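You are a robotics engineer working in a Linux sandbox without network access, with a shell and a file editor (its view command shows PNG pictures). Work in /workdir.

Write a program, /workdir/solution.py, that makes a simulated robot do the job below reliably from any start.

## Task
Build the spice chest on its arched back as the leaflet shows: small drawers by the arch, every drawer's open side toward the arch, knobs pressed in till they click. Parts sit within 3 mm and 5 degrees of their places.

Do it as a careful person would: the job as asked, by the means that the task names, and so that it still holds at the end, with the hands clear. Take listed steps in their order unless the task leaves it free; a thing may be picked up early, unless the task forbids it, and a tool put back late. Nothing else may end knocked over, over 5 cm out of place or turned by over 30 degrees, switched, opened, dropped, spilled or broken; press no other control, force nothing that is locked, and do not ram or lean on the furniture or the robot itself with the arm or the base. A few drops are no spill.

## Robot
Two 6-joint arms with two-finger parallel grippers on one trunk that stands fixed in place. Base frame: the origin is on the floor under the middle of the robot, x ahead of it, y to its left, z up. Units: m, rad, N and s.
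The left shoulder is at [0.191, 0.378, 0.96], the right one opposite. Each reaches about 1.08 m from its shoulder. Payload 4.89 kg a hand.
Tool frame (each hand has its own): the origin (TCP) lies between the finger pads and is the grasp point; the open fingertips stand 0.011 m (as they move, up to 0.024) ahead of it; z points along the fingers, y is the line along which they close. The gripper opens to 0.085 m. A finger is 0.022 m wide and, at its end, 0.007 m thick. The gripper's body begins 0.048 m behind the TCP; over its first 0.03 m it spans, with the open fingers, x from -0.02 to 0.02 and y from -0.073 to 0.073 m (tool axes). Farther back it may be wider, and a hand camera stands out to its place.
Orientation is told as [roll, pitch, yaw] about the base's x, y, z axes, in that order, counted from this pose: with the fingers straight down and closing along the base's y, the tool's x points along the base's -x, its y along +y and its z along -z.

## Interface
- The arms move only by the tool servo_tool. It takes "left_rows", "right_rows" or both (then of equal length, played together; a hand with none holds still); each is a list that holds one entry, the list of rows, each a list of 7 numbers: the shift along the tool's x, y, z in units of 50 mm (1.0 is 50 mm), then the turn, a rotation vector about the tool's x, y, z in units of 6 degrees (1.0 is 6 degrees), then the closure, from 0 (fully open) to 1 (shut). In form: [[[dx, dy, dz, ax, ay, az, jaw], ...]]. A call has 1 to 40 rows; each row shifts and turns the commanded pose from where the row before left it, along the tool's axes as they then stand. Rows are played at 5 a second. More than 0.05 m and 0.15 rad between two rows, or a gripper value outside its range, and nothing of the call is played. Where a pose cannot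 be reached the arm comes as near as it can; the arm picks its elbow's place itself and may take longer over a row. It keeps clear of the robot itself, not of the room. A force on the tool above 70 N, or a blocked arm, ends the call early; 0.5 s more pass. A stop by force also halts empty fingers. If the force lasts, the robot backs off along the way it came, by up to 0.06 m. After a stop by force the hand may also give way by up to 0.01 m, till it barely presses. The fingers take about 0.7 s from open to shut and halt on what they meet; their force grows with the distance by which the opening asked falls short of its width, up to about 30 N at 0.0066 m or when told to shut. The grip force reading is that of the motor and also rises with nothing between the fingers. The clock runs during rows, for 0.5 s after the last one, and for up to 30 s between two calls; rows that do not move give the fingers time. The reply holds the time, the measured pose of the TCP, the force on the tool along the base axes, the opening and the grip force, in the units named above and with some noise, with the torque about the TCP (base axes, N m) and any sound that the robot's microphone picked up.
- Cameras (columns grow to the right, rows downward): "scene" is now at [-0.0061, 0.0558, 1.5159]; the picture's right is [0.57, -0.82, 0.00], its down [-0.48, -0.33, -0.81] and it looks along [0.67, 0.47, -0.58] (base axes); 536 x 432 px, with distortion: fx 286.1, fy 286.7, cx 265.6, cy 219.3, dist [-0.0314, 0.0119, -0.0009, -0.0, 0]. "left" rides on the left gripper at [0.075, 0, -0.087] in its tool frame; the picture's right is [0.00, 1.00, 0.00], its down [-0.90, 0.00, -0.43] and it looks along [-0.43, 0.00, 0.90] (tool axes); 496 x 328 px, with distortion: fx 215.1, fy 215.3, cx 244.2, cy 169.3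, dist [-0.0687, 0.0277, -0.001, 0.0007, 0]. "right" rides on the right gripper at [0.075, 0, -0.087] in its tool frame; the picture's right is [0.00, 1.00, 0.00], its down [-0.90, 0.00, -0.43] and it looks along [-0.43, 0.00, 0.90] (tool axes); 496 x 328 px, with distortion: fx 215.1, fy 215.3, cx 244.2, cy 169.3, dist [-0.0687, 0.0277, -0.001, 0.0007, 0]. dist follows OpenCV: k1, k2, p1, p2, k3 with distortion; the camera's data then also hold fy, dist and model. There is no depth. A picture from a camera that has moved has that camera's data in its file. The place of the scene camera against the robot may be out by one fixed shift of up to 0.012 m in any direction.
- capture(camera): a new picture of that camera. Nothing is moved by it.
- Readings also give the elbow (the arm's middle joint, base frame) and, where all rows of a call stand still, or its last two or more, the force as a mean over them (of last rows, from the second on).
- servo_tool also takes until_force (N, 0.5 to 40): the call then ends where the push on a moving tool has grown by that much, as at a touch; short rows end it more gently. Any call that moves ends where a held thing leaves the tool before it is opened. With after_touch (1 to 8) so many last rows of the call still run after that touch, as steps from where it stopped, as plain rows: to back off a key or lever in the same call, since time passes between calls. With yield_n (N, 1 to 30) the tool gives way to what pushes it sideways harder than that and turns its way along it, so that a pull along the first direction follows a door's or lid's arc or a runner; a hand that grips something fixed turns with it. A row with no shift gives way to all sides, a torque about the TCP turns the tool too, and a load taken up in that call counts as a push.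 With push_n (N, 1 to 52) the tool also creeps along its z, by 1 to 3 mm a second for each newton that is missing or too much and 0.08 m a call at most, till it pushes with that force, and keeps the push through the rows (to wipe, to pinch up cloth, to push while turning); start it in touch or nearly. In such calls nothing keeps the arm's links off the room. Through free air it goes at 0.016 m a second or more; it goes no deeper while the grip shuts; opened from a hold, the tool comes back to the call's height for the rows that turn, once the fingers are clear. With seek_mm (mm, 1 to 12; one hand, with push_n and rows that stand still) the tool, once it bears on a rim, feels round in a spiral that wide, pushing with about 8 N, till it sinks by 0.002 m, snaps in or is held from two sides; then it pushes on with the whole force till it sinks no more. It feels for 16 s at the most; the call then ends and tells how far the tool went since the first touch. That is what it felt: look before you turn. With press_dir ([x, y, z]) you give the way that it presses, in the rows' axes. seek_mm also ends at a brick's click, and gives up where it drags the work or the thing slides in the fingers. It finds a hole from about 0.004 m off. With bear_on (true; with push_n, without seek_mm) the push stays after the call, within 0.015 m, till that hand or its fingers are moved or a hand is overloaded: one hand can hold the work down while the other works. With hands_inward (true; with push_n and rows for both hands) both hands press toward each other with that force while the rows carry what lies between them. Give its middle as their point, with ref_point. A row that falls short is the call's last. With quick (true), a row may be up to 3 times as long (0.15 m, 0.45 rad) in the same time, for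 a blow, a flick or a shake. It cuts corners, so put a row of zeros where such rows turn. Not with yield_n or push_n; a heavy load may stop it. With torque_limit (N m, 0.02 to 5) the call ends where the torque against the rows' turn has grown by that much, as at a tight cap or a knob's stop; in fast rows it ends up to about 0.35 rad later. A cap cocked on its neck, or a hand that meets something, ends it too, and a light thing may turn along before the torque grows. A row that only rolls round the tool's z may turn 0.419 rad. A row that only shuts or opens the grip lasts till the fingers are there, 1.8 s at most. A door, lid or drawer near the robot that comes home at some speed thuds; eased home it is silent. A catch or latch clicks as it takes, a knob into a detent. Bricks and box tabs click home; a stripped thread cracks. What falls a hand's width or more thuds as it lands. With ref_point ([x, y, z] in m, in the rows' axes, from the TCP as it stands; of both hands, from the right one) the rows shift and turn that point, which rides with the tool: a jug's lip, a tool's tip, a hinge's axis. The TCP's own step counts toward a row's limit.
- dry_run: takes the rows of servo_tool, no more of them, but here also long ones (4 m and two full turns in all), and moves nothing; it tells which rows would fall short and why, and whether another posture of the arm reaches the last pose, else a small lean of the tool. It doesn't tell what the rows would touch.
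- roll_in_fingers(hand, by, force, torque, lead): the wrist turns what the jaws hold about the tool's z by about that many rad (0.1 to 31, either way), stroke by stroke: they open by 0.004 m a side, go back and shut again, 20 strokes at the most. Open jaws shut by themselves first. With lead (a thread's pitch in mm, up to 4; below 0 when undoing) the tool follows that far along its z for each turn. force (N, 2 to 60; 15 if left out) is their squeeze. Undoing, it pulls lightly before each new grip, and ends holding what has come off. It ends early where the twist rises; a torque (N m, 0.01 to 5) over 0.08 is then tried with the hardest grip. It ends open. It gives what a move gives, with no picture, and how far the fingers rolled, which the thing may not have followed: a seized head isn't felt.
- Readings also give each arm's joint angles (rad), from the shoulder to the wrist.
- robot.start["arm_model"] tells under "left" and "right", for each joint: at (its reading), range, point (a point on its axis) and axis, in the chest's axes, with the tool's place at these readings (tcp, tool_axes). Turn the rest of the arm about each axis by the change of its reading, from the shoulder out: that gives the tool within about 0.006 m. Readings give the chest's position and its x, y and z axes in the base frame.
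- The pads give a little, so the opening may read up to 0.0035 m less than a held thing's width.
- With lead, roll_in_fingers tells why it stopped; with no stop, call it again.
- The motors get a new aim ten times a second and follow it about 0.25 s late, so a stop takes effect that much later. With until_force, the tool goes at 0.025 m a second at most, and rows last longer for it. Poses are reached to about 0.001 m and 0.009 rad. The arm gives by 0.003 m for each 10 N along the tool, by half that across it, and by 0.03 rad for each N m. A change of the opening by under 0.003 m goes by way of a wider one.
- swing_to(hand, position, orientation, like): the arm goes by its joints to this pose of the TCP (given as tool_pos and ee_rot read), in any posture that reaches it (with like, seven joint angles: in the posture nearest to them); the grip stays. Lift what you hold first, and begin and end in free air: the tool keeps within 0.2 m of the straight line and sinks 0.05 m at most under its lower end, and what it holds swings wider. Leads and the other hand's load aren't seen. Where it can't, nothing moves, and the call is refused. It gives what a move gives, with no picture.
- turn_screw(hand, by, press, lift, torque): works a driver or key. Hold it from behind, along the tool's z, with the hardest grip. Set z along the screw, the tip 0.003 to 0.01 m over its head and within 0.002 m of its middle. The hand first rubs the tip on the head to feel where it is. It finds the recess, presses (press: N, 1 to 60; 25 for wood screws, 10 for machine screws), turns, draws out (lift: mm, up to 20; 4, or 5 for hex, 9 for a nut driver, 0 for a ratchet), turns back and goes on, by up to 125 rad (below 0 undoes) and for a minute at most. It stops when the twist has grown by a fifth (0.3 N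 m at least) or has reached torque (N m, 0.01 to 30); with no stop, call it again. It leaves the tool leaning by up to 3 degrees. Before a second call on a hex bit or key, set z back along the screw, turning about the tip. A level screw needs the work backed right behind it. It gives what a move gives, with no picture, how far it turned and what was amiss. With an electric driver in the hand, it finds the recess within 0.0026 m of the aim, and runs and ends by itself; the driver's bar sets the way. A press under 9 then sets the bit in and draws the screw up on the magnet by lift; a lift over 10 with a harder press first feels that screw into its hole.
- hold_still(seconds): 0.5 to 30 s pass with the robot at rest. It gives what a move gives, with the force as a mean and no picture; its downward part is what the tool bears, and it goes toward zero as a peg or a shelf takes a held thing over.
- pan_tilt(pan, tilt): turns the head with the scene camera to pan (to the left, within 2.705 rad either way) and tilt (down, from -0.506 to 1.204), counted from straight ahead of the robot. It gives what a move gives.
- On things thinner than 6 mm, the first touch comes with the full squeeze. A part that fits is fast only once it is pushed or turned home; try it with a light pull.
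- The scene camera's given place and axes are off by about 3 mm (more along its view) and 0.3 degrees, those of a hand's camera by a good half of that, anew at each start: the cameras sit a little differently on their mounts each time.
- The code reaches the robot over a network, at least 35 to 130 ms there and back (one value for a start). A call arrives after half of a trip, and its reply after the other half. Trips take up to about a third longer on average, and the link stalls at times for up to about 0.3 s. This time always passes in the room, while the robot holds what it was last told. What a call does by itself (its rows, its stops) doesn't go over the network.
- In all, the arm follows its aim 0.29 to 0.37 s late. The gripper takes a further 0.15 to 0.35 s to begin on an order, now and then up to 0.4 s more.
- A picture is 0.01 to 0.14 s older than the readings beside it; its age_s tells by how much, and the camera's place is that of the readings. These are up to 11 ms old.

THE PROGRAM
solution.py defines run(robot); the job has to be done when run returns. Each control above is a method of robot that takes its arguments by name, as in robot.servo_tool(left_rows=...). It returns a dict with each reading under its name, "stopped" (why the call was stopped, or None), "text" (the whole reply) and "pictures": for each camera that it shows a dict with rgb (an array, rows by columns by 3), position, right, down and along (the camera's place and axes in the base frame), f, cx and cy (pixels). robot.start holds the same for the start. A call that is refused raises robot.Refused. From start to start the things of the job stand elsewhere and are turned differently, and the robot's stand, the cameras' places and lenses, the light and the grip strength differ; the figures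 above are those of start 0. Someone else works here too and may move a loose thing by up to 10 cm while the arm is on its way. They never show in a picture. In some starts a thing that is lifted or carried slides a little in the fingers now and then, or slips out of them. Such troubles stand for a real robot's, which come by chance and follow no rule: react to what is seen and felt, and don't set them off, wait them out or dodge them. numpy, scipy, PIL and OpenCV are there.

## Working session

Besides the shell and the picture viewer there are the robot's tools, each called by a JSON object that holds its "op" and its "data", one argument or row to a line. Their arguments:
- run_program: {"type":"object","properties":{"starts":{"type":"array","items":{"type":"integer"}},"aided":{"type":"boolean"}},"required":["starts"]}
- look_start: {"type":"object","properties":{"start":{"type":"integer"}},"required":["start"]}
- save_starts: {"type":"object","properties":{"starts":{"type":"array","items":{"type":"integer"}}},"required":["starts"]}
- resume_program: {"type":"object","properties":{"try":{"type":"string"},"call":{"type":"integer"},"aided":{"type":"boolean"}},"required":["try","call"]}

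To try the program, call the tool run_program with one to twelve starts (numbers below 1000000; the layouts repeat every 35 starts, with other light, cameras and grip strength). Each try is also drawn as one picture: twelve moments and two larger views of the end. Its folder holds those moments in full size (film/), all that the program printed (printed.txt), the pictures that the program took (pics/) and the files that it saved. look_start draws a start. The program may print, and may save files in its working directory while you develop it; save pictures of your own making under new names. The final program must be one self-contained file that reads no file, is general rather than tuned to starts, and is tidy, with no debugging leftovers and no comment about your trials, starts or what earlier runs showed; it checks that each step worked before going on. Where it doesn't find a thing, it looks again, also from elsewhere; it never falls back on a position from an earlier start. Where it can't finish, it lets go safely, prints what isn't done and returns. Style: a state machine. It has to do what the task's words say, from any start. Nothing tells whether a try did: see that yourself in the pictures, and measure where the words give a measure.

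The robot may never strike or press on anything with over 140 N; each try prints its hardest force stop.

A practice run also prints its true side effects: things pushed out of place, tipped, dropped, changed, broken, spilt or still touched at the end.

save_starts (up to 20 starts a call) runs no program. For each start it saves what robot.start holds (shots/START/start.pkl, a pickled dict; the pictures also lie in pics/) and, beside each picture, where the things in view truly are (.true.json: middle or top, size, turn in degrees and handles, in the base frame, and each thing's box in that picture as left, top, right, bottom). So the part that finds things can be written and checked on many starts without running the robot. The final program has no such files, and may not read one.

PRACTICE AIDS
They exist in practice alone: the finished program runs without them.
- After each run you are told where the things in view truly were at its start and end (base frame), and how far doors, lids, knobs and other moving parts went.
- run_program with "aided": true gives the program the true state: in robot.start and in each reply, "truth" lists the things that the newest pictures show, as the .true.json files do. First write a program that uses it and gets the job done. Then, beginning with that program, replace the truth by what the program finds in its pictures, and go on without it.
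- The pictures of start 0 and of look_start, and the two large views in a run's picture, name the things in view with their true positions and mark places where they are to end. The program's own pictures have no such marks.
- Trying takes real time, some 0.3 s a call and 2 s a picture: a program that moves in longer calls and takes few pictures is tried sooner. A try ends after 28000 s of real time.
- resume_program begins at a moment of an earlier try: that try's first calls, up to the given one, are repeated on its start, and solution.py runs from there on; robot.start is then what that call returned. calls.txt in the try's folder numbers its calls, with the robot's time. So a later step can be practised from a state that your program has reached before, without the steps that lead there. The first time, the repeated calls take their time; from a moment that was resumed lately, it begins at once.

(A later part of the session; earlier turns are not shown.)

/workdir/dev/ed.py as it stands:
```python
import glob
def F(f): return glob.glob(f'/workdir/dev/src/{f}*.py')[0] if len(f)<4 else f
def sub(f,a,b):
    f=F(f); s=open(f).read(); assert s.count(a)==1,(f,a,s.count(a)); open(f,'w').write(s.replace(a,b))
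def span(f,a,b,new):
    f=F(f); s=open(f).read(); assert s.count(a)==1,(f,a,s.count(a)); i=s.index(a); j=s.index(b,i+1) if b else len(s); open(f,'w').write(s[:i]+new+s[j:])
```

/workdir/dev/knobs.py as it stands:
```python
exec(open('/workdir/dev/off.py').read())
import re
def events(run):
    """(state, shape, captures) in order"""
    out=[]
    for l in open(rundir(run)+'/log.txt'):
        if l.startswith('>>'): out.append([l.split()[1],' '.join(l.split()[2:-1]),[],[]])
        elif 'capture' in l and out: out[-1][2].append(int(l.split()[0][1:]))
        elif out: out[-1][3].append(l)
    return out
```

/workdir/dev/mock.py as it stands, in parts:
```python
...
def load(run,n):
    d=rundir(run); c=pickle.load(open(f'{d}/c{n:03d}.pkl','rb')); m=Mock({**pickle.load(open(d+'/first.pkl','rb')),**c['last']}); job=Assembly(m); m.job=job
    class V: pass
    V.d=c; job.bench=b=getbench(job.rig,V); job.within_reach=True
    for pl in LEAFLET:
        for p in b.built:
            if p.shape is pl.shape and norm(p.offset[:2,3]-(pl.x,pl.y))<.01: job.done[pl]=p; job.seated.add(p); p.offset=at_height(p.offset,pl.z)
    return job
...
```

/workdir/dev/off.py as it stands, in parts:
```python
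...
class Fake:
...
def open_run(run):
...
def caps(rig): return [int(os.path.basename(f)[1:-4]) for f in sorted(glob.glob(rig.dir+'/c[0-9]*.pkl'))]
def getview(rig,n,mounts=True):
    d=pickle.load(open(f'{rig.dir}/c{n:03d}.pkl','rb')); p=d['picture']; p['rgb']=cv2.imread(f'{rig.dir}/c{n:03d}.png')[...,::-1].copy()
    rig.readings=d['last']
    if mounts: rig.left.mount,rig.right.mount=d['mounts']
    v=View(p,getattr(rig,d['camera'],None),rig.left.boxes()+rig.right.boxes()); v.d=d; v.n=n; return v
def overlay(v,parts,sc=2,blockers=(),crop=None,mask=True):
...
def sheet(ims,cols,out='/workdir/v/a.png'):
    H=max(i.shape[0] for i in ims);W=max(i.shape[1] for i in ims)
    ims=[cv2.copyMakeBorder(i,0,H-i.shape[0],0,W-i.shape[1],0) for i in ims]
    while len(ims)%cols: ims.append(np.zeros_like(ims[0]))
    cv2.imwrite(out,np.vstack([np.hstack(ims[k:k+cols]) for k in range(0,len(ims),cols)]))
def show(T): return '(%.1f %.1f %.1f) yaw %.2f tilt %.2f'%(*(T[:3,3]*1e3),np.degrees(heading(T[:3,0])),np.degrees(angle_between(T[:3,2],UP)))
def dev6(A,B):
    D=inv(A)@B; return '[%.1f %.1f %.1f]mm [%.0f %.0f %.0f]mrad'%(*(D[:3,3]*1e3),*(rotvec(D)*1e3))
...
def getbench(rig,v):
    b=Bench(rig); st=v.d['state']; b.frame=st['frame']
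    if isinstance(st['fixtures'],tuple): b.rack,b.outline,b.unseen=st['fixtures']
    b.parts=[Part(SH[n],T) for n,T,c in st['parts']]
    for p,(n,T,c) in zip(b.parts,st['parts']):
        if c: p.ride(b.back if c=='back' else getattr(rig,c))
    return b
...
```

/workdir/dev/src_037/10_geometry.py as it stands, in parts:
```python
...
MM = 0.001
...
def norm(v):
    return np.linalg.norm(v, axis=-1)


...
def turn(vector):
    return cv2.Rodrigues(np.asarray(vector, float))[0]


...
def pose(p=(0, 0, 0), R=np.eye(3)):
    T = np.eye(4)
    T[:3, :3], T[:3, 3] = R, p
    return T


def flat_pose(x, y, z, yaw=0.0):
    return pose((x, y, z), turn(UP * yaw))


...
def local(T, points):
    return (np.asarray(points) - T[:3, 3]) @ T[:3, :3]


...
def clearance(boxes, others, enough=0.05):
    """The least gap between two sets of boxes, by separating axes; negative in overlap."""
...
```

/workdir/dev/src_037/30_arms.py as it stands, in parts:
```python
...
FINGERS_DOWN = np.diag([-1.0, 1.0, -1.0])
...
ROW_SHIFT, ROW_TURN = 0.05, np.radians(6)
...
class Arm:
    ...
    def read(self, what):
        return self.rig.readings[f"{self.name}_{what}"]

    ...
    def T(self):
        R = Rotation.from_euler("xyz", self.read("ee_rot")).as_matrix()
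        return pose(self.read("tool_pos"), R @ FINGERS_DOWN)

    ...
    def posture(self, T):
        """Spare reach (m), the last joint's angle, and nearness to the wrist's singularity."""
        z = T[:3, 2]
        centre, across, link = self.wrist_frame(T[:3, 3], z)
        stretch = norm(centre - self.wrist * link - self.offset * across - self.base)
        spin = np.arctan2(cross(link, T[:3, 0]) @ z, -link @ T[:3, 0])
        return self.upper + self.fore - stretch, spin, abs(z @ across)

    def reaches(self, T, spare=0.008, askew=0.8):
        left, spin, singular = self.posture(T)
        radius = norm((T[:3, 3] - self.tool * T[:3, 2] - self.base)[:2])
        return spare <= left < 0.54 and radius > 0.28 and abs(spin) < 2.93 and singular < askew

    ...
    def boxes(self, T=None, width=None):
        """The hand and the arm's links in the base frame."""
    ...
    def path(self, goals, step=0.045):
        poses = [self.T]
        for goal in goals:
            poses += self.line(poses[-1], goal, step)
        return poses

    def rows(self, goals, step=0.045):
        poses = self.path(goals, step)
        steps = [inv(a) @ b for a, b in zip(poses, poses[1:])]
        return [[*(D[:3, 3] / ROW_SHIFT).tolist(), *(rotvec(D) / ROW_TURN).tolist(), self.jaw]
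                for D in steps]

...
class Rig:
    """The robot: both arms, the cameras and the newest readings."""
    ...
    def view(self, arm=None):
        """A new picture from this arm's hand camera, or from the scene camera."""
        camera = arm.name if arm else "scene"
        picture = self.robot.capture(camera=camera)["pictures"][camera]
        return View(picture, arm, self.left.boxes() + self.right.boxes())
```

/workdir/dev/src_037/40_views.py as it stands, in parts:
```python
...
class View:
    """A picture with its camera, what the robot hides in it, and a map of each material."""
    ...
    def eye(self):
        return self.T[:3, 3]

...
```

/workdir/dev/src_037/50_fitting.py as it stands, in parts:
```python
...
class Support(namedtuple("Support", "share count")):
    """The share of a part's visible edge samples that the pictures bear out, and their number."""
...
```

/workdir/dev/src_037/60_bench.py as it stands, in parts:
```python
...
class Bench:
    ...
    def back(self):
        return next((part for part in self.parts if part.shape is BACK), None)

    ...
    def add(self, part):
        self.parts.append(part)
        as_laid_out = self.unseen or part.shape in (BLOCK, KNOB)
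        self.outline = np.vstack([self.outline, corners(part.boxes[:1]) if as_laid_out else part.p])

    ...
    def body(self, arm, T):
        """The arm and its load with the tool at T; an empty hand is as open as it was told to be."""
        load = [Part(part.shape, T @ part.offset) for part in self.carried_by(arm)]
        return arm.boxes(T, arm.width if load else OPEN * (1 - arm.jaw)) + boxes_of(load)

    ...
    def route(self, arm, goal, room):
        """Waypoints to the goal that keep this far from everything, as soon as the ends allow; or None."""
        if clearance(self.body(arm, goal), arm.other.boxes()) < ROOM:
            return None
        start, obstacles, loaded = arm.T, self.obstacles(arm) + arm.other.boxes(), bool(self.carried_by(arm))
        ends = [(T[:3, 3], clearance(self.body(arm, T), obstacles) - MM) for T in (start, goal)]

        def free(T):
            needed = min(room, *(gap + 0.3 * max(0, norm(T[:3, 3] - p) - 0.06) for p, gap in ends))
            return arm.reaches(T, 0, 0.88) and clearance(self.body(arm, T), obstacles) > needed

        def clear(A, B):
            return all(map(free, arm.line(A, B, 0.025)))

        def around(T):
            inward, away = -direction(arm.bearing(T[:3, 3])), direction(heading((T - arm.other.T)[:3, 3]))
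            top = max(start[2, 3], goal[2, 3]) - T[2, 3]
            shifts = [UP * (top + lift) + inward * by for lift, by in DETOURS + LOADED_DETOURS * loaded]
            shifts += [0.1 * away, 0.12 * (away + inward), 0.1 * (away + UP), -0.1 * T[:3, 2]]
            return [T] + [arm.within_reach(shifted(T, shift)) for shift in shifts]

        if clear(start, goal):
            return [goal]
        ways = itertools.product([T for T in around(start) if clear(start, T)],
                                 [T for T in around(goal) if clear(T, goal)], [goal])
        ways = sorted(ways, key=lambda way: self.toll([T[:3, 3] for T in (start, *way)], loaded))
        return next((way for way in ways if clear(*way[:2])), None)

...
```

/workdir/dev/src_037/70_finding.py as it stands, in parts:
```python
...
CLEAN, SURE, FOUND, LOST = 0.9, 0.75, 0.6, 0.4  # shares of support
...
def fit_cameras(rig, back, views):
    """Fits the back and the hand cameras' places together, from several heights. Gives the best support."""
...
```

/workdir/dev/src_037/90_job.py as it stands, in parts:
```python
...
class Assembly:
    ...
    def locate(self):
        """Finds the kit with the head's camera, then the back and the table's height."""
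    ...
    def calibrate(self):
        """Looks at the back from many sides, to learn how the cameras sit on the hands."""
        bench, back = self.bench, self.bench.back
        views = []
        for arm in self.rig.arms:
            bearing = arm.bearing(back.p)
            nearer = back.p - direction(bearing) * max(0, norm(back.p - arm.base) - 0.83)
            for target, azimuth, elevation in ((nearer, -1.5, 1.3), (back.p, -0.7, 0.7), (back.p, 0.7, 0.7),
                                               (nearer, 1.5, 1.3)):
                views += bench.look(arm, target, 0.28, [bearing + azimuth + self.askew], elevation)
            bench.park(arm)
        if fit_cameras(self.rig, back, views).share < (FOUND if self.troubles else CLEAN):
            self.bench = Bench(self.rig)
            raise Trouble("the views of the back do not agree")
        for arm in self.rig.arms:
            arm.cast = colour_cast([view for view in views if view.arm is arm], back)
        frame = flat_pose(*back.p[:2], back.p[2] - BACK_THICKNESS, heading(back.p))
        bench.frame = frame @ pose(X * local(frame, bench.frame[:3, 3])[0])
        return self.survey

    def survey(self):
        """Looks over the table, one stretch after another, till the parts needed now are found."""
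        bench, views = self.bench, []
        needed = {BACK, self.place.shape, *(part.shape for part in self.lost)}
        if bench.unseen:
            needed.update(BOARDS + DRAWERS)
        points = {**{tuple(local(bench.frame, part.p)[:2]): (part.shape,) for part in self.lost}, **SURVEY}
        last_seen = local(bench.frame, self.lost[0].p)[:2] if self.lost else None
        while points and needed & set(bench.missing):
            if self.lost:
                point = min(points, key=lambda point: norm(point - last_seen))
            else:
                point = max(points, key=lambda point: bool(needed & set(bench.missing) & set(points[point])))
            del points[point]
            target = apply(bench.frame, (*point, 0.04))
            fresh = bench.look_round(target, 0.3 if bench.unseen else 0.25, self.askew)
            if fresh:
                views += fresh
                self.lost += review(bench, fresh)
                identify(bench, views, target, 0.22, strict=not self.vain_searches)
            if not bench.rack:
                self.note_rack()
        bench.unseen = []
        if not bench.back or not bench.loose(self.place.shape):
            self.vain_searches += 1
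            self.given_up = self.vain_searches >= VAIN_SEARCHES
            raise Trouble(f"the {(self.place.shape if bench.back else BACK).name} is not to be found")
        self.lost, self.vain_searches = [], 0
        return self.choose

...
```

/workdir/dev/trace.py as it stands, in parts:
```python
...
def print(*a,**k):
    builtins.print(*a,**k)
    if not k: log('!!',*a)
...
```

```bash
cd /workdir; cat dev/see.py; for s in 133 141; do grep -n 'capture\|>>' runs/037_start$s/log.txt | head -24 | awk -F: '{printf "%s;",$2}'; echo; done; cat > /tmp/a.py <<'E'
exec(open('/workdir/dev/off.py').read())
ims=[]
for run in ('037_start133','037_start141'):
    rig=open_run(run); ns=caps(rig); print(rig.left.cast,rig.right.cast)
    vs=[getview(rig,n) for n in ns[11:14]]; b=getbench(rig,vs[0]); print(show(b.frame),[dev6(np.eye(4),a.mount) for a in rig.arms])
    ims+=[overlay(v,b.parts,1) for v in vs]
    ims+=[(np.dstack([v.maps['pine'],v.maps['walnut'],v.maps['cherry']])*255).astype(np.uint8)[::-1,::-1].copy() for v in vs]
sheet(ims,3)
E
python3 /tmp/a.py
```

```text
# see.py run scale cols n1 n2 ... : overlay believed parts (state at next capture if n ends with +)
exec(open('/workdir/dev/off.py').read())
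rig=open_run(sys.argv[1]); sc=float(sys.argv[2]); ims=[]; ns=caps(rig)
for a in sys.argv[4:]:
    n=int(a.rstrip('-')); v=getview(rig,n); b=getbench(rig,v)
    ims.append(overlay(v,[] if a.endswith('-') else b.parts,sc=sc,mask=not a.endswith('-')))
sheet(ims,int(sys.argv[3]))
>> locate side cpu1;  #1 capture scene;  #4 capture right;>> calibrate side cpu3;  #7 capture right;  #9 capture right;  #11 capture right;  #13 capture right;>> survey side cpu10;  #17 capture right;  #19 capture right;  #21 capture right;  #23 capture right;  #25 capture right;  #27 capture right;  #29 capture right;  #31 capture right;  #33 capture right;  #35 capture right;  #37 capture right;  #39 capture right;  #42 capture right;  #44 capture right;  #46 capture right;
>> locate side cpu0;  #1 capture scene;  #4 capture right;>> calibrate side cpu3;  #7 capture right;  #9 capture right;  #11 capture right;  #13 capture right;>> survey side cpu11;  #17 capture right;  #19 capture right;  #21 capture right;  #23 capture right;  #25 capture right;  #27 capture right;  #29 capture right;  #31 capture right;  #33 capture right;  #35 capture right;  #37 capture right;  #39 capture right;  #41 capture right;  #43 capture right;  #45 capture right;
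[0. 0. 0.] [ 0.06  0.   -0.06]
(802.5 47.1 739.2) yaw 3.36 tilt 0.00 ['[0.0 0.0 0.0]mm [0 0 0]mrad', '[-1.0 -0.9 -1.5]mm [-3 4 1]mrad']
[0. 0. 0.] [ 0.06  0.   -0.03]
(859.8 -26.7 739.7) yaw -1.78 tilt 0.00 ['[0.0 0.0 0.0]mm [0 0 0]mrad', '[2.0 1.1 -1.0]mm [-4 3 3]mrad']
```

View /workdir/v/a.png

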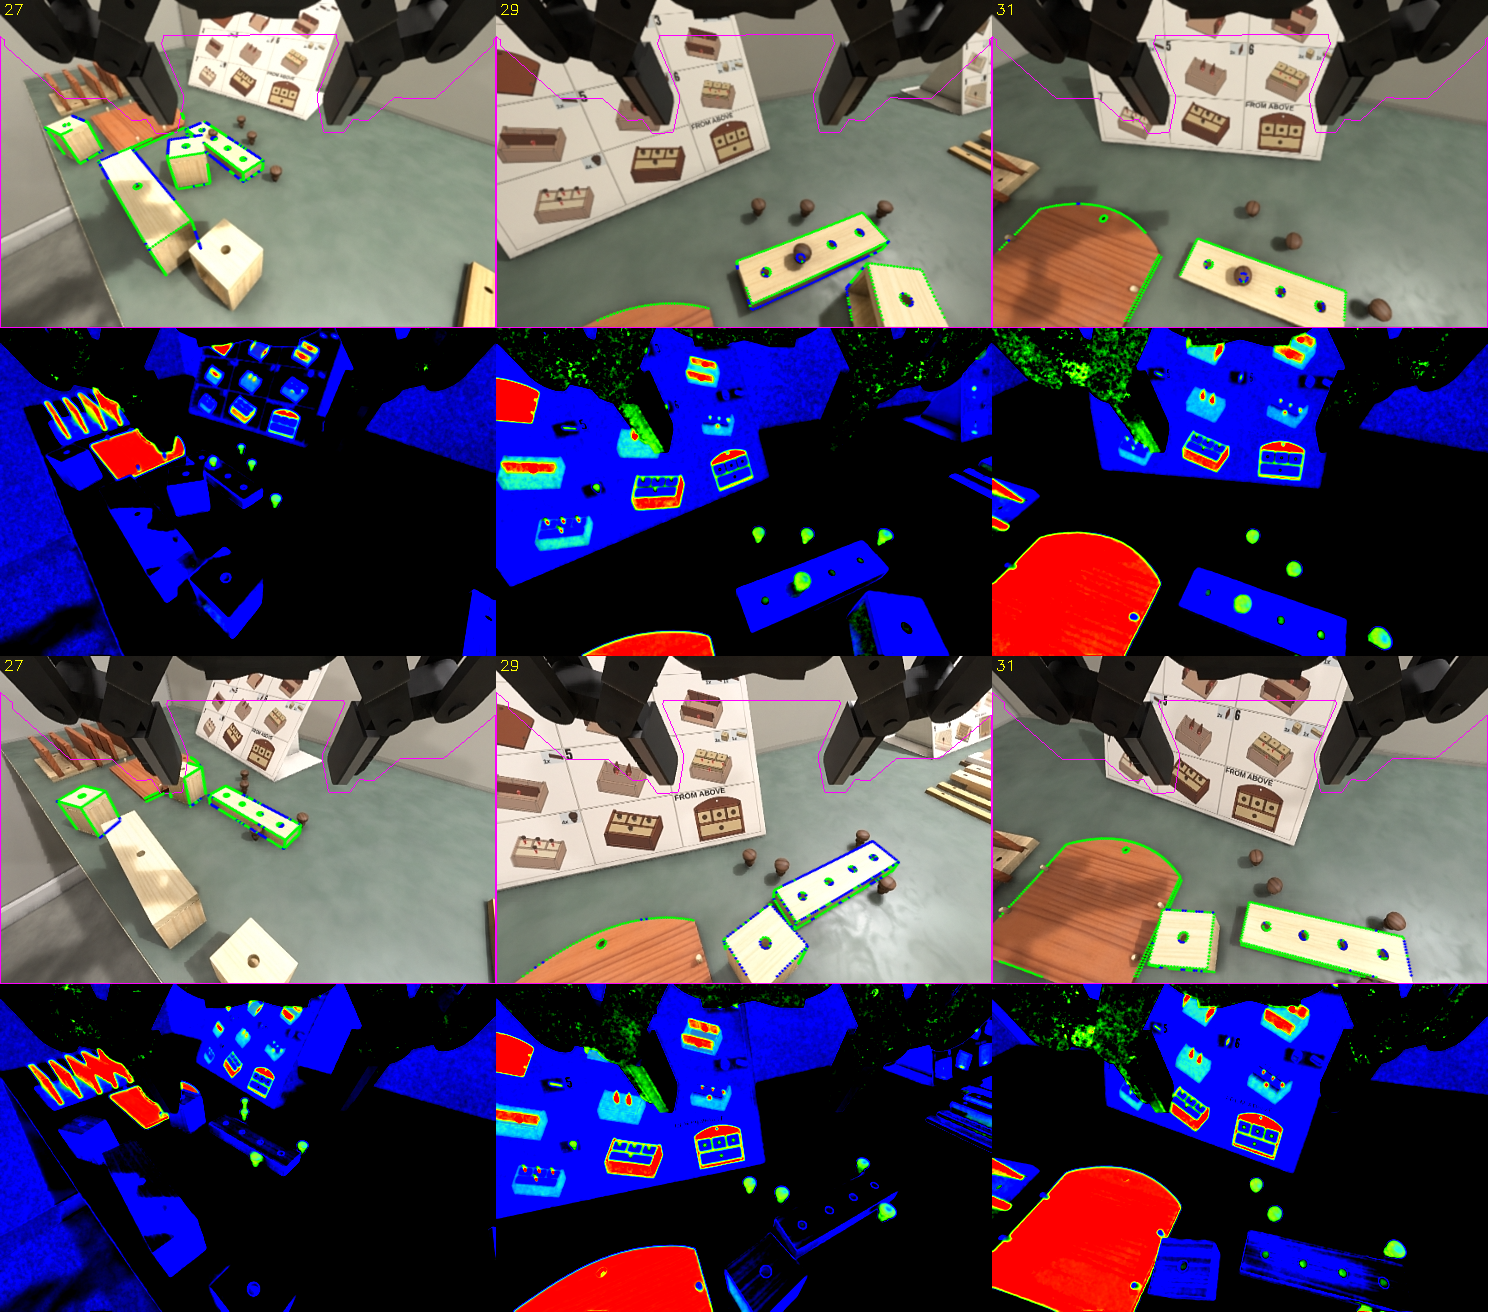

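```bash
cd /workdir; cat > /tmp/a.py <<'E'
exec(open('/workdir/dev/off.py').read())
seen=set(); rows=[]
for d in sorted(glob.glob('/workdir/runs/0*/first.pkl')):
    s=int(d.split('start')[1].split('/')[0])
    r=Fake(); r.start=pickle.load(open(d,'rb'))
    if s in seen or r.start.get('t',1)>0: continue
    seen.add(s); rig=Rig(r)
    rows.append((s,[(a.T[:3,3],a.posture(a.T),norm((a.T[:3,3]-a.tool*a.T[:3,2]-a.base)[:2]),a.reaches(a.T,0,.88)) for a in rig.arms]))
print(len(rows))
for s,r in sorted(rows,key=lambda x:min(x[1][0][2],x[1][1][2]))[:10]+[x for x in rows if x[0] in(133,141,98,106)]:
    print(s,*[f'{p} {np.array(po)} r{ra:.3f} {ok}' for p,po,ra,ok in r])
E
python3 /tmp/a.py
```

```text
115
133 [0.28 0.54 1.02] [ 0.49 -1.05  0.  ] r0.252 False [ 0.62 -0.21  1.02] [ 0.25 -0.14  0.  ] r0.603 True
2 [0.29 0.52 1.04] [ 0.47 -0.96  0.  ] r0.254 False [ 0.67 -0.28  0.99] [ 0.24 -0.01  0.  ] r0.626 True
141 [0.3  0.51 1.  ] [ 0.51 -0.93  0.  ] r0.254 False [ 0.51 -0.32  1.02] [0.36 0.07 0.  ] r0.457 True
70 [0.37 0.5  1.04] [ 0.44 -0.69  0.  ] r0.317 True [0.47 0.06 1.01] [ 0.22 -0.65  0.  ] r0.630 True
105 [0.38 0.48 1.05] [ 0.43 -0.62  0.  ] r0.326 True [0.56 0.03 1.  ] [ 0.19 -0.53  0.  ] r0.672 True
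35 [0.42 0.48 1.  ] [ 0.45 -0.54  0.  ] r0.360 True [0.56 0.01 1.02] [ 0.19 -0.5   0.  ] r0.659 True
16 [0.65 0.23 1.01] [0.23 0.1  0.  ] r0.618 True [ 0.38 -0.62  1.02] [0.42 0.92 0.  ] r0.378 True
39 [0.56 0.25 1.07] [0.28 0.06 0.  ] r0.528 True [ 0.37 -0.64  1.08] [0.37 0.97 0.  ] r0.380 True
66 [0.51 0.34 0.98] [ 0.39 -0.11  0.  ] r0.457 True [ 0.61 -0.18  1.08] [ 0.21 -0.18  0.  ] r0.600 True
27 [0.64 0.21 1.04] [0.23 0.12 0.  ] r0.613 True [ 0.5  -0.26  1.07] [ 0.32 -0.07  0.  ] r0.467 True
106 [0.63 0.18 1.02] [0.23 0.19 0.  ] r0.619 True [ 0.65 -0.39  0.98] [0.28 0.17 0.  ] r0.588 True
98 [0.57 0.24 1.  ] [0.31 0.09 0.  ] r0.539 True [ 0.64 -0.17  1.05] [ 0.2  -0.19  0.  ] r0.627 True
133 [0.28 0.54 1.02] [ 0.49 -1.05  0.  ] r0.252 False [ 0.62 -0.21  1.02] [ 0.25 -0.14  0.  ] r0.603 True
141 [0.3  0.51 1.  ] [ 0.51 -0.93  0.  ] r0.254 False [ 0.51 -0.32  1.02] [0.36 0.07 0.  ] r0.457 True
```

```bash
cd /workdir; cat > /tmp/e.py <<'E'
exec(open('dev/ed.py').read())
sub('60','''        ends = [(T[:3, 3], clearance(self.body(arm, T), obstacles) - MM) for T in (start, goal)]

        def free(T):
            needed = min(room, *(gap + 0.3 * max(0, norm(T[:3, 3] - p) - 0.06) for p, gap in ends))
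            return arm.reaches(T, 0, 0.88) and clearance(self.body(arm, T), obstacles) > needed
''','''        ends = [(T[:3, 3], clearance(self.body(arm, T), obstacles) - MM) for T in (start, goal)]
        leeway = 0 if arm.reaches(start, 0, 0.88) else 0.2  # for getting out of a cramped posture

        def free(T):
            needed = min(room, *(gap + 0.3 * max(0, norm(T[:3, 3] - p) - 0.06) for p, gap in ends))
            reached = arm.reaches(T, 0, 0.88) or norm(T[:3, 3] - start[:3, 3]) < leeway
            return reached and clearance(self.body(arm, T), obstacles) > needed
''')
sub('90','''        last_seen = local(bench.frame, self.lost[0].p)[:2] if self.lost else None
        while points and needed & set(bench.missing):
            if self.lost:
                point = min(points, key=lambda point: norm(point - last_seen))
''','''        while points and needed & set(bench.missing):
            if self.lost:
                point = min(points, key=lambda point: norm(point - local(bench.frame, self.lost[0].p)[:2]))
''')
sub('90','''        if fit_cameras(self.rig, back, views).share < (FOUND if self.troubles else CLEAN):
''','''        by_both = {view.arm for view in views} == set(self.rig.arms)
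        if not by_both or fit_cameras(self.rig, back, views).share < (FOUND if self.troubles else CLEAN):
''')
E
python3 /tmp/e.py; cat dev/ev_colour.py; cat dev/mock.py; ls shots | tr '\n' ' '
```

```text
exec(open('/workdir/dev/knobs.py').read())
def chroma(v,P,bl=()):
    uv=v.project(P); ok=(sample(v.free,uv)>.99)&~hidden(v.eye,P,list(bl)); c=sample(v.rgb,uv)[ok]; return c
def stat(c):
    c=np.vstack(c); l=np.log(c+6); return np.array([np.median(l[:,0]-l[:,1]),np.median(l[:,1]-l[:,2]),np.median(c[:,0]),(c.max(1)>250).mean()]) if len(c)>3 else np.full(4,np.nan)
def one(run):
    rig=open_run(run); ev=events(run); sv=[e for e in ev if e[0]=='survey' and e[2]]
    if not sv: return []
    v0=getview(rig,sv[0][2][0]); b=getbench(rig,v0); out=[]
    cal=[getview(rig,n,False) for e in ev if e[0]=='calibrate' for n in e[2]]
    g=np.array([(x,y,0) for x in np.linspace(-.08,.08,15) for y in np.linspace(-.06,.07,15)])
    ring=np.array([(x,y,-.009) for x in(-.118,.118) for y in np.linspace(-.07,.07,30)]+[(x,-.09,-.009) for x in np.linspace(-.1,.1,30)])
    kn={a:[] for a in rig.arms}; ns=caps(rig)
    for n in ns[-60:]:
        v=getview(rig,n)
        if not v.arm: continue
        bb=getbench(rig,v)
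        for p in bb.parts:
            if p.shape is KNOB and norm(v.eye-p.p)<.3: kn[v.arm].append(chroma(v,apply(p.T,UP*.009+SIGNS*.004),bb.others(p)))
    for arm in rig.arms:
        vs=[v for v in cal if v.arm is arm]
        out.append((run,arm.name,stat([chroma(v,apply(b.back.T,g)) for v in vs]),stat([chroma(v,apply(b.back.T,ring)) for v in vs]),stat(kn[arm] or [np.zeros((0,3))])))
    return out
if __name__=='__main__':
    import multiprocessing as mp
    R=[x for r in mp.Pool(2).imap(one,[os.path.basename(a) for a in sys.argv[1:]]) for x in r]; pickle.dump(R,open('/tmp/col.pkl','wb'))
"""kinematic mock: runs the state machine from saved benches with perfect perception"""
exec(open('/workdir/dev/off.py').read())
import traceback,builtins
class Mock:
    class Refused(Exception): pass
    def __init__(s,start): s.start=start; s.r=dict(start); s.n=0
    def servo_tool(s,until_force=None,**k):
        s.n+=1; r=dict(s.r); r['stopped']=None; r['heard']='snap'
        for arm in s.job.rig.arms:
            rows=k.get(arm.name+'_rows')
            if not rows: continue
            T=arm.T
            for row in rows[0]:
                assert norm(np.array(row[:3]))<=1.0001 and norm(np.array(row[3:6]))*ROW_TURN<=.15,row
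                T=T@pose(np.array(row[:3])*ROW_SHIFT,turn(np.array(row[3:6])*ROW_TURN))
            g=s.job.held if s.job.held and s.job.held.arm is arm else s.job.grip
            if until_force and s.job.held and s.job.seat is not None and s.state=='slide_home':
                T=shifted(T,UP*max(0,s.job.home[2,3]-(T@g.part.offset)[2,3]))
            r[arm.name+'_tool_pos']=T[:3,3]; r[arm.name+'_ee_rot']=Rotation.from_matrix(T[:3,:3]@FINGERS_DOWN).as_euler('xyz')
            r[arm.name+'_gripper_width']=g.hold.width if rows[0][-1][6]==1 and g and g.arm is arm else OPEN*(1-rows[0][-1][6])
        s.r=r; return r
Rig.view=lambda s,arm=None:None
Assembly.last_look=lambda s,v:None
Assembly.measure=lambda s,v:None
def orient(p,*a): p.evidence[0]=9999; return False
fit_chest=find_chest=lambda *a,**k:Support(1,100)
def stands_proud(b,part,place,v): part.offset=at_height(part.offset,place.z); return 0
def survey(s):
    for p in s.lost: p.T=s.goal; s.bench.parts.append(p)
    s.lost=[]; return s.choose
Assembly.survey=survey
def load(run,n):
    d=rundir(run); c=pickle.load(open(f'{d}/c{n:03d}.pkl','rb')); m=Mock({**pickle.load(open(d+'/first.pkl','rb')),**c['last']}); job=Assembly(m); m.job=job
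    class V: pass
    V.d=c; job.bench=b=getbench(job.rig,V); job.within_reach=True
    for pl in LEAFLET:
        for p in b.built:
            if p.shape is pl.shape and norm(p.offset[:2,3]-(pl.x,pl.y))<.01: job.done[pl]=p; job.seated.add(p); p.offset=at_height(p.offset,pl.z)
    return job
def checks(run):
    """capture numbers just after each part was built"""
    L=open(rundir(run)+'/log.txt').read().split('\n')
    return [int(L[i+1].split()[0][1:]) for i,l in enumerate(L) if l.startswith('>> check')]
def play(job,count=1):
    k=len(job.done); st=job.choose; seq=[]
    steps=0
    while len(job.done)<k+count and steps<40*count and st:
        steps+=1
        if os.environ.get('V'): builtins.print(st.__name__,job.place and job.place.shape.name,'%.0f'%time.process_time(),flush=True)
        job.rig.robot.state=st.__name__
        if st.__name__ in('hand_over','set_down','draw_near','nudge'): seq.append(st.__name__)
        try: st=st()
        except Trouble as t: seq.append(f'!{st.__name__}:{t}'); break
    return seq
RUNS=['018_start%d'%s for s in(1,2,5,15,17,19)]
0 1 10 11 12 13 14 15 16 17 18 19 2 20 21 22 23 24 25 26 27 28 29 3 30 31 32 33 34 35 36 4 5 6 7 8 9 
```

{"op": "save_starts", "data": {
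  "starts": [1001,1002,1003,1004,1005,1006,1007,1008,1009,1010,1011,1012,1013,1014,1015,1016,1017,1018,1019,1020]
}}

```text
shots/1001: start.pkl, pics/000_scene.true.json, pics/000_right.true.json, pics/000_left.true.json
shots/1002: start.pkl, pics/000_scene.true.json, pics/000_right.true.json, pics/000_left.true.json
shots/1003: start.pkl, pics/000_scene.true.json, pics/000_right.true.json, pics/000_left.true.json
shots/1004: start.pkl, pics/000_scene.true.json, pics/000_right.true.json, pics/000_left.true.json
shots/1005: start.pkl, pics/000_scene.true.json, pics/000_right.true.json, pics/000_left.true.json
shots/1006: start.pkl, pics/000_scene.true.json, pics/000_right.true.json, pics/000_left.true.json
shots/1007: start.pkl, pics/000_scene.true.json, pics/000_right.true.json, pics/000_left.true.json
shots/1008: start.pkl, pics/000_scene.true.json, pics/000_right.true.json, pics/000_left.true.json
shots/1009: start.pkl, pics/000_scene.true.json, pics/000_right.true.json, pics/000_left.true.json
shots/1010: start.pkl, pics/000_scene.true.json, pics/000_right.true.json, pics/000_left.true.json
shots/1011: start.pkl, pics/000_scene.true.json, pics/000_right.true.json, pics/000_left.true.json
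shots/1012: start.pkl, pics/000_scene.true.json, pics/000_right.true.json, pics/000_left.true.json
shots/1013: start.pkl, pics/000_scene.true.json, pics/000_right.true.json, pics/000_left.true.json
shots/1014: start.pkl, pics/000_scene.true.json, pics/000_right.true.json, pics/000_left.true.json
shots/1015: start.pkl, pics/000_scene.true.json, pics/000_right.true.json, pics/000_left.true.json
shots/1016: start.pkl, pics/000_scene.true.json, pics/000_right.true.json, pics/000_left.true.json
shots/1017: start.pkl, pics/000_scene.true.json, pics/000_right.true.json, pics/000_left.true.json
shots/1018: start.pkl, pics/000_scene.true.json, pics/000_right.true.json, pics/000_left.true.json
shots/1019: start.pkl, pics/000_scene.true.json, pics/000_right.true.json, pics/000_left.true.json
shots/1020: start.pkl, pics/000_scene.true.json, pics/000_right.true.json, pics/000_left.true.json
```

{"op": "save_starts", "data": {
  "starts": [1021,1022,1023,1024,1025,1026,1027,1028,1029,1030,1031,1032,1033,1034,1035,1036,1037,1038,1039,1040]
}}

```text
shots/1021: start.pkl, pics/000_scene.true.json, pics/000_right.true.json, pics/000_left.true.json
shots/1022: start.pkl, pics/000_scene.true.json, pics/000_right.true.json, pics/000_left.true.json
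shots/1023: start.pkl, pics/000_scene.true.json, pics/000_right.true.json, pics/000_left.true.json
shots/1024: start.pkl, pics/000_scene.true.json, pics/000_right.true.json, pics/000_left.true.json
shots/1025: start.pkl, pics/000_scene.true.json, pics/000_right.true.json, pics/000_left.true.json
shots/1026: start.pkl, pics/000_scene.true.json, pics/000_right.true.json, pics/000_left.true.json
shots/1027: start.pkl, pics/000_scene.true.json, pics/000_right.true.json, pics/000_left.true.json
shots/1028: start.pkl, pics/000_scene.true.json, pics/000_right.true.json, pics/000_left.true.json
shots/1029: start.pkl, pics/000_scene.true.json, pics/000_right.true.json, pics/000_left.true.json
shots/1030: start.pkl, pics/000_scene.true.json, pics/000_right.true.json, pics/000_left.true.json
shots/1031: start.pkl, pics/000_scene.true.json, pics/000_right.true.json, pics/000_left.true.json
shots/1032: start.pkl, pics/000_scene.true.json, pics/000_right.true.json, pics/000_left.true.json
shots/1033: start.pkl, pics/000_scene.true.json, pics/000_right.true.json, pics/000_left.true.json
shots/1034: start.pkl, pics/000_scene.true.json, pics/000_right.true.json, pics/000_left.true.json
shots/1035: start.pkl, pics/000_scene.true.json, pics/000_right.true.json, pics/000_left.true.json
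shots/1036: start.pkl, pics/000_scene.true.json, pics/000_right.true.json, pics/000_left.true.json
shots/1037: start.pkl, pics/000_scene.true.json, pics/000_right.true.json, pics/000_left.true.json
shots/1038: start.pkl, pics/000_scene.true.json, pics/000_right.true.json, pics/000_left.true.json
shots/1039: start.pkl, pics/000_scene.true.json, pics/000_right.true.json, pics/000_left.true.json
shots/1040: start.pkl, pics/000_scene.true.json, pics/000_right.true.json, pics/000_left.true.json
```

{"op": "save_starts", "data": {
  "starts": [1041,1042,1043,1044,1045,1046,1047,1048,1049,1050,1085,1120,1155,1190,1225,1260,1295,1330,1365,1400]
}}

```text
shots/1041: start.pkl, pics/000_scene.true.json, pics/000_right.true.json, pics/000_left.true.json
shots/1042: start.pkl, pics/000_scene.true.json, pics/000_right.true.json, pics/000_left.true.json
shots/1043: start.pkl, pics/000_scene.true.json, pics/000_right.true.json, pics/000_left.true.json
shots/1044: start.pkl, pics/000_scene.true.json, pics/000_right.true.json, pics/000_left.true.json
shots/1045: start.pkl, pics/000_scene.true.json, pics/000_right.true.json, pics/000_left.true.json
shots/1046: start.pkl, pics/000_scene.true.json, pics/000_right.true.json, pics/000_left.true.json
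shots/1047: start.pkl, pics/000_scene.true.json, pics/000_right.true.json, pics/000_left.true.json
shots/1048: start.pkl, pics/000_scene.true.json, pics/000_right.true.json, pics/000_left.true.json
shots/1049: start.pkl, pics/000_scene.true.json, pics/000_right.true.json, pics/000_left.true.json
shots/1050: start.pkl, pics/000_scene.true.json, pics/000_right.true.json, pics/000_left.true.json
shots/1085: start.pkl, pics/000_scene.true.json, pics/000_right.true.json, pics/000_left.true.json
shots/1120: start.pkl, pics/000_scene.true.json, pics/000_right.true.json, pics/000_left.true.json
shots/1155: start.pkl, pics/000_scene.true.json, pics/000_right.true.json, pics/000_left.true.json
shots/1190: start.pkl, pics/000_scene.true.json, pics/000_right.true.json, pics/000_left.true.json
shots/1225: start.pkl, pics/000_scene.true.json, pics/000_right.true.json, pics/000_left.true.json
shots/1260: start.pkl, pics/000_scene.true.json, pics/000_right.true.json, pics/000_left.true.json
shots/1295: start.pkl, pics/000_scene.true.json, pics/000_right.true.json, pics/000_left.true.json
shots/1330: start.pkl, pics/000_scene.true.json, pics/000_right.true.json, pics/000_left.true.json
shots/1365: start.pkl, pics/000_scene.true.json, pics/000_right.true.json, pics/000_left.true.json
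shots/1400: start.pkl, pics/000_scene.true.json, pics/000_right.true.json, pics/000_left.true.json
```

```bash
cd /workdir; cat > /tmp/a.py <<'E'
exec(open('/workdir/dev/off.py').read())
seen=set(); rows=[]
for d in sorted(glob.glob('/workdir/runs/0*/first.pkl'))+glob.glob('/workdir/shots/*/start.pkl'):
    s=int(d.split('/')[3].split('start')[-1])
    r=Fake(); r.start=pickle.load(open(d,'rb'))
    if s in seen or r.start.get('t',1)>0: continue
    seen.add(s); rig=Rig(r)
    rows.append([s]+[x for a in rig.arms for x in (*a.T[:3,3],norm((a.T[:3,3]-a.base)[:2]))]+[clearance(rig.left.boxes(),rig.right.boxes(),.3),*r.start['head pan, tilt'],r.start['chest position'][2]])
R=np.array(rows); np.set_printoptions(precision=3)
print(len(R)); print(np.percentile(R[:,1:],[0,2,10,50,90,98,100],axis=0))
print(R[R[:,0]%35==0]); print(R[np.argsort(R[:,9])[:3]]);print(R[np.argsort(np.minimum(R[:,4],R[:,8]))[:8]])
E
python3 /tmp/a.py
```

```text
175
[[ 0.161  0.128  0.978  0.252  0.372 -0.636  0.979  0.378  0.188 -0.281  0.538  0.96 ]
 [ 0.295  0.148  0.978  0.273  0.468 -0.419  0.98   0.464  0.224 -0.192  0.559  0.96 ]
 [ 0.372  0.18   0.988  0.484  0.517 -0.342  0.991  0.5    0.246 -0.148  0.616  0.96 ]
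 [ 0.584  0.257  1.025  0.556  0.597 -0.247  1.032  0.58   0.3   -0.017  0.766  0.96 ]
 [ 0.67   0.489  1.07   0.631  0.674 -0.135  1.076  0.646  0.3    0.186  0.808  0.96 ]
 [ 0.705  0.892  1.08   0.657  0.704  0.067  1.083  0.673  0.3    0.562  0.905  0.96 ]
 [ 0.714  0.901  1.083  0.674  0.729  0.086  1.085  0.701  0.3    0.609  0.967  0.96 ]]
[[   0.       0.351    0.889    1.056    0.552    0.471    0.05     1.071    0.625    0.262    0.609    0.623    0.96 ]
 [  35.       0.415    0.477    0.998    0.36     0.56     0.009    1.017    0.659    0.3      0.565    0.794    0.96 ]
 [  70.       0.367    0.501    1.041    0.317    0.471    0.057    1.012    0.63     0.257    0.548    0.799    0.96 ]
 [ 105.       0.379    0.484    1.052    0.326    0.56     0.029    1.004    0.672    0.3      0.579    0.778    0.96 ]
 [ 140.       0.349    0.901    1.028    0.561    0.468    0.075    1.069    0.642    0.25     0.485    0.799    0.96 ]
 [1155.       0.343    0.49     1.015    0.291    0.56     0.03     1.024    0.672    0.271    0.534    0.777    0.96 ]
 [1295.       0.351    0.887    1.054    0.55     0.47     0.06     1.051    0.631    0.259    0.527    0.728    0.96 ]
 [1120.       0.161    0.801    0.996    0.395    0.609    0.016    0.982    0.701    0.3      0.414    0.785    0.96 ]
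 [1085.       0.317    0.79     0.985    0.451    0.56     0.021    1.014    0.667    0.297    0.496    0.801    0.96 ]
 [1050.       0.317    0.789    1.007    0.45     0.466    0.086    1.045    0.649    0.188    0.489    0.778    0.96 ]
 [1225.       0.35     0.898    1.002    0.559    0.468    0.077    1.01     0.643    0.25     0.469    0.588    0.96 ]
 [1330.       0.424    0.488    1.056    0.371    0.56     0.009    0.992    0.659    0.3      0.539    0.789    0.96 ]
 [1400.       0.351    0.888    1.07     0.551    0.469    0.071    1.075    0.639    0.245    0.565    0.789    0.96 ]
 [1015.       0.35     0.895    1.06     0.557    0.56     0.011    0.983    0.66     0.3      0.483    0.777    0.96 ]
 [1365.       0.35     0.894    0.996    0.556    0.56     0.022    1.074    0.668    0.3      0.51     0.888    0.96 ]
 [1260.       0.167    0.807    1.007    0.401    0.557    0.062    1.048    0.693    0.223    0.559    0.817    0.96 ]
 [1190.       0.351    0.887    1.04     0.551    0.56     0.002    1.05     0.655    0.3      0.382    0.831    0.96 ]]
[[1050.       0.317    0.789    1.007    0.45     0.466    0.086    1.045    0.649    0.188    0.489    0.778    0.96 ]
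 [ 139.       0.618    0.171    1.059    0.611    0.527   -0.191    1.055    0.521    0.201   -0.052    0.773    0.96 ]
 [1018.       0.594    0.227    0.978    0.568    0.578   -0.157    0.986    0.581    0.219   -0.016    0.749    0.96 ]]
[[ 133.       0.282    0.539    1.024    0.252    0.624   -0.205    1.016    0.603    0.239   -0.106    0.684    0.96 ]
 [   2.       0.294    0.519    1.041    0.254    0.67    -0.278    0.993    0.626    0.247   -0.065    0.747    0.96 ]
 [ 141.       0.296    0.513    1.004    0.254    0.505   -0.315    1.022    0.457    0.245   -0.03     0.672    0.96 ]
 [1019.       0.298    0.513    0.981    0.255    0.626   -0.289    0.986    0.58     0.254    0.073    0.616    0.96 ]
 [1155.       0.343    0.49     1.015    0.291    0.56     0.03     1.024    0.672    0.271    0.534    0.777    0.96 ]
 [  70.       0.367    0.501    1.041    0.317    0.471    0.057    1.012    0.63     0.257    0.548    0.799    0.96 ]
 [ 105.       0.379    0.484    1.052    0.326    0.56     0.029    1.004    0.672    0.3      0.579    0.778    0.96 ]
 [  35.       0.415    0.477    0.998    0.36     0.56     0.009    1.017    0.659    0.3      0.565    0.794    0.96 ]]
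```

```bash
cd /workdir; head -c 600 shots/1001/pics/000_scene.true.json; echo; cat > dev/ev_open.py <<'E'
"""kinematic dry run of the opening looks from every saved start"""
exec(open('/workdir/dev/off.py').read())
import json
cv2.setNumThreads(1)
class Mock:
    class Refused(Exception): pass
    def __init__(s,start): s.start=start; s.r=dict(start)
    def servo_tool(s,**k):
        r=dict(s.r); r['stopped']=None
        for arm in s.job.rig.arms:
            rows=k.get(arm.name+'_rows')
            if not rows: continue
            T=arm.T
            for row in rows[0]:
                T=T@pose(np.array(row[:3])*ROW_SHIFT,turn(np.array(row[3:6])*ROW_TURN)); s.least=min(s.least,norm((T[:3,3]-arm.tool*T[:3,2]-arm.base)[:2]))
            r[arm.name+'_tool_pos']=T[:3,3]; r[arm.name+'_ee_rot']=Rotation.from_matrix(T[:3,:3]@FINGERS_DOWN).as_euler('xyz')
        s.r=r; return r
_look=Bench.look; looks=[]
def look(s,arm,*a,**k):
    r=_look(s,arm,*a,**k); looks.append(arm.name[0].upper() if r else '('+arm.name[0]+')'); return r
Bench.look=look
class V:
    def __init__(s,arm): s.arm=arm
def one(d):
    global match_outline
    start=pickle.load(open(d,'rb')); m=Mock(start); m.least=9; job=m.job=Assembly(m); rig=job.rig; looks.clear(); D=os.path.dirname(d)
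    if 'shots' in d:
        scene=View(start['pictures']['scene'],None,rig.left.boxes()+rig.right.boxes())
        t=[t for c in('scene','left','right') for t in json.load(open(f'{D}/pics/000_{c}.true.json')) if 'back' in t['name']]
        if not t: return d+' no back'
        B=flat_pose(*t[0]['middle'][:2],.749,np.radians(t[0].get('turn',t[0].get('turn_deg',0))))@pose((0,-.017,0))
    else:
        rig.dir=D; scene=getview(rig,1,False); rig.readings=start; B=getbench(rig,getview(rig,caps(rig)[8],False)).back.T; rig.readings=start
    Rig.view=lambda s,arm=None:V(arm) if arm else scene
    off=[]
    def match_outline(sh,v,c,*a): off.append(norm((c-B[:3,3])[:2])); return [B]
    try:
        job.locate(); looks.append(' '); job.calibrate(); looks.append(' '); job.survey()
    except Trouble as t: msg=str(t)
    s=''.join(looks)
    return f'{D[9:]} off {off and off[0]:.2f} r {m.least:.2f} {s} {msg[:20]}' if '(' in s or m.least<.28 or 'side' not in msg or off[0]>.25 else ''
fit=lambda *a,**k:None; support=fit_cameras=lambda *a:Support(1,100); colour_cast=lambda *a:np.zeros(3); review=lambda *a:[]; identify=lambda *a,**k:None
if __name__=='__main__':
    import multiprocessing as mp
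    ds={}
    for d in glob.glob('/workdir/shots/*/start.pkl')+sorted(glob.glob('/workdir/runs/0[23]*/first.pkl')):
        if os.path.exists(os.path.dirname(d)+'/c001.pkl') or 'shots' in d: ds.setdefault(int(d.split('/')[3].split('start')[-1]),d)
    print(len(ds))
    for r in mp.Pool(2).imap(one,ds.values()):
        if r: print(r,flush=True)
E
time timeout 560 python3 dev/ev_open.py 2>&1 | head -40
```

```text
{"time_s": 0.0, "things": [{"name": "arched chest back", "centre": [0.771, 0.043, 0.75], "size": [0.212, 0.186, 0.021], "yaw": -170.0, "tilt": 0, "foot_top_z": [0.74, 0.761], "box": [234, 209, 275, 244]}, {"name": "chest side", "centre": [0.655, 0.312, 0.781], "size": [0.012, 0.152, 0.07], "yaw": -180.0, "tilt": 0, "foot_top_z": [0.746, 0.816], "box": [173, 232, 211, 243]}, {"name": "chest side", "centre": [0.7, 0.312, 0.781], "size": [0.012, 0.152, 0.07], "yaw": -180.0, "tilt": 0, "foot_top_z": [0.746, 0.816], "box": [176, 224, 213, 235]}, {"name": "plain dovetailed board", "centre": [0.745, 
175
multiprocessing.pool.RemoteTraceback: 
"""
Traceback (most recent call last):
  File "/workdir/dev/ev_open.py", line 29, in one
    t=[t for c in('scene','left','right') for t in json.load(open(f'{D}/pics/000_{c}.true.json')) if 'back' in t['name']]
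                                                                                                               ~^^^^^^^^
TypeError: string indices must be integers, not 'str'
"""

The above exception was the direct cause of the following exception:

Traceback (most recent call last):
  File "/workdir/dev/ev_open.py", line 49, in <module>
    for r in mp.Pool(2).imap(one,ds.values()):
             ~~~~~~~~~~~~~~~^^^^^^^^^^^^^^^^^
TypeError: string indices must be integers, not 'str'
real	0m0.639s
user	0m0.524s
sys	0m0.127s
```

```bash
cd /workdir; sed -i "s/true.json')) if 'back' in t\['name'\]/true.json'))['things'] if 'arched' in t['name']/; s/t\[0\]\['middle'\]/t[0]['centre']/; s/t\[0\].get('turn',t\[0\].get('turn_deg',0))/t[0]['yaw']/" dev/ev_open.py; time timeout 570 python3 dev/ev_open.py 2>&1 | head -40
```

```text
175
shots/1019 off 0.20 r 0.27 LR LLLLRRRR LLLLLLLLLRRRRRRRRRRRRRRRRRRRRRRRRLLL the side is not to b
shots/2 off 0.22 r 0.27 LR LLLLRRRR LLLLLLLLLRRRRRRRRRRRRRRRRRRRRRRRRLLL the side is not to b
shots/1033 off 0.27 r 0.45 LR LLLLRRRR LLLLLLLLLRRRRRRRRRRRRLLLLLLRRRRRRLLL the side is not to b
shots/18 off 0.25 r 0.45 LR LLLLRRRR LLLLLLLLLRRRRRRRRRRRRLLLLLLRRRRRRLLL the side is not to b
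runs/025_start53 off 0.25 r 0.45 LR LLLLRRRR LLLLLLLLLRRRRRRRRRRRRLLLLLLRRRRRRLLL the side is not to b
runs/037_start133 off 0.22 r 0.27 LR LLLLRRRR LLLLLLLLLRRRRRRRRRRRRLLLLLLRRRRRRLLL the side is not to b
runs/037_start141 off 0.17 r 0.27 LR LLLLRRRR LLLLLLLLLRRRRRRRRRRRRRRRRRRRRRRRRLLL the side is not to b
real	1m9.814s
user	2m14.557s
sys	0m0.729s
```

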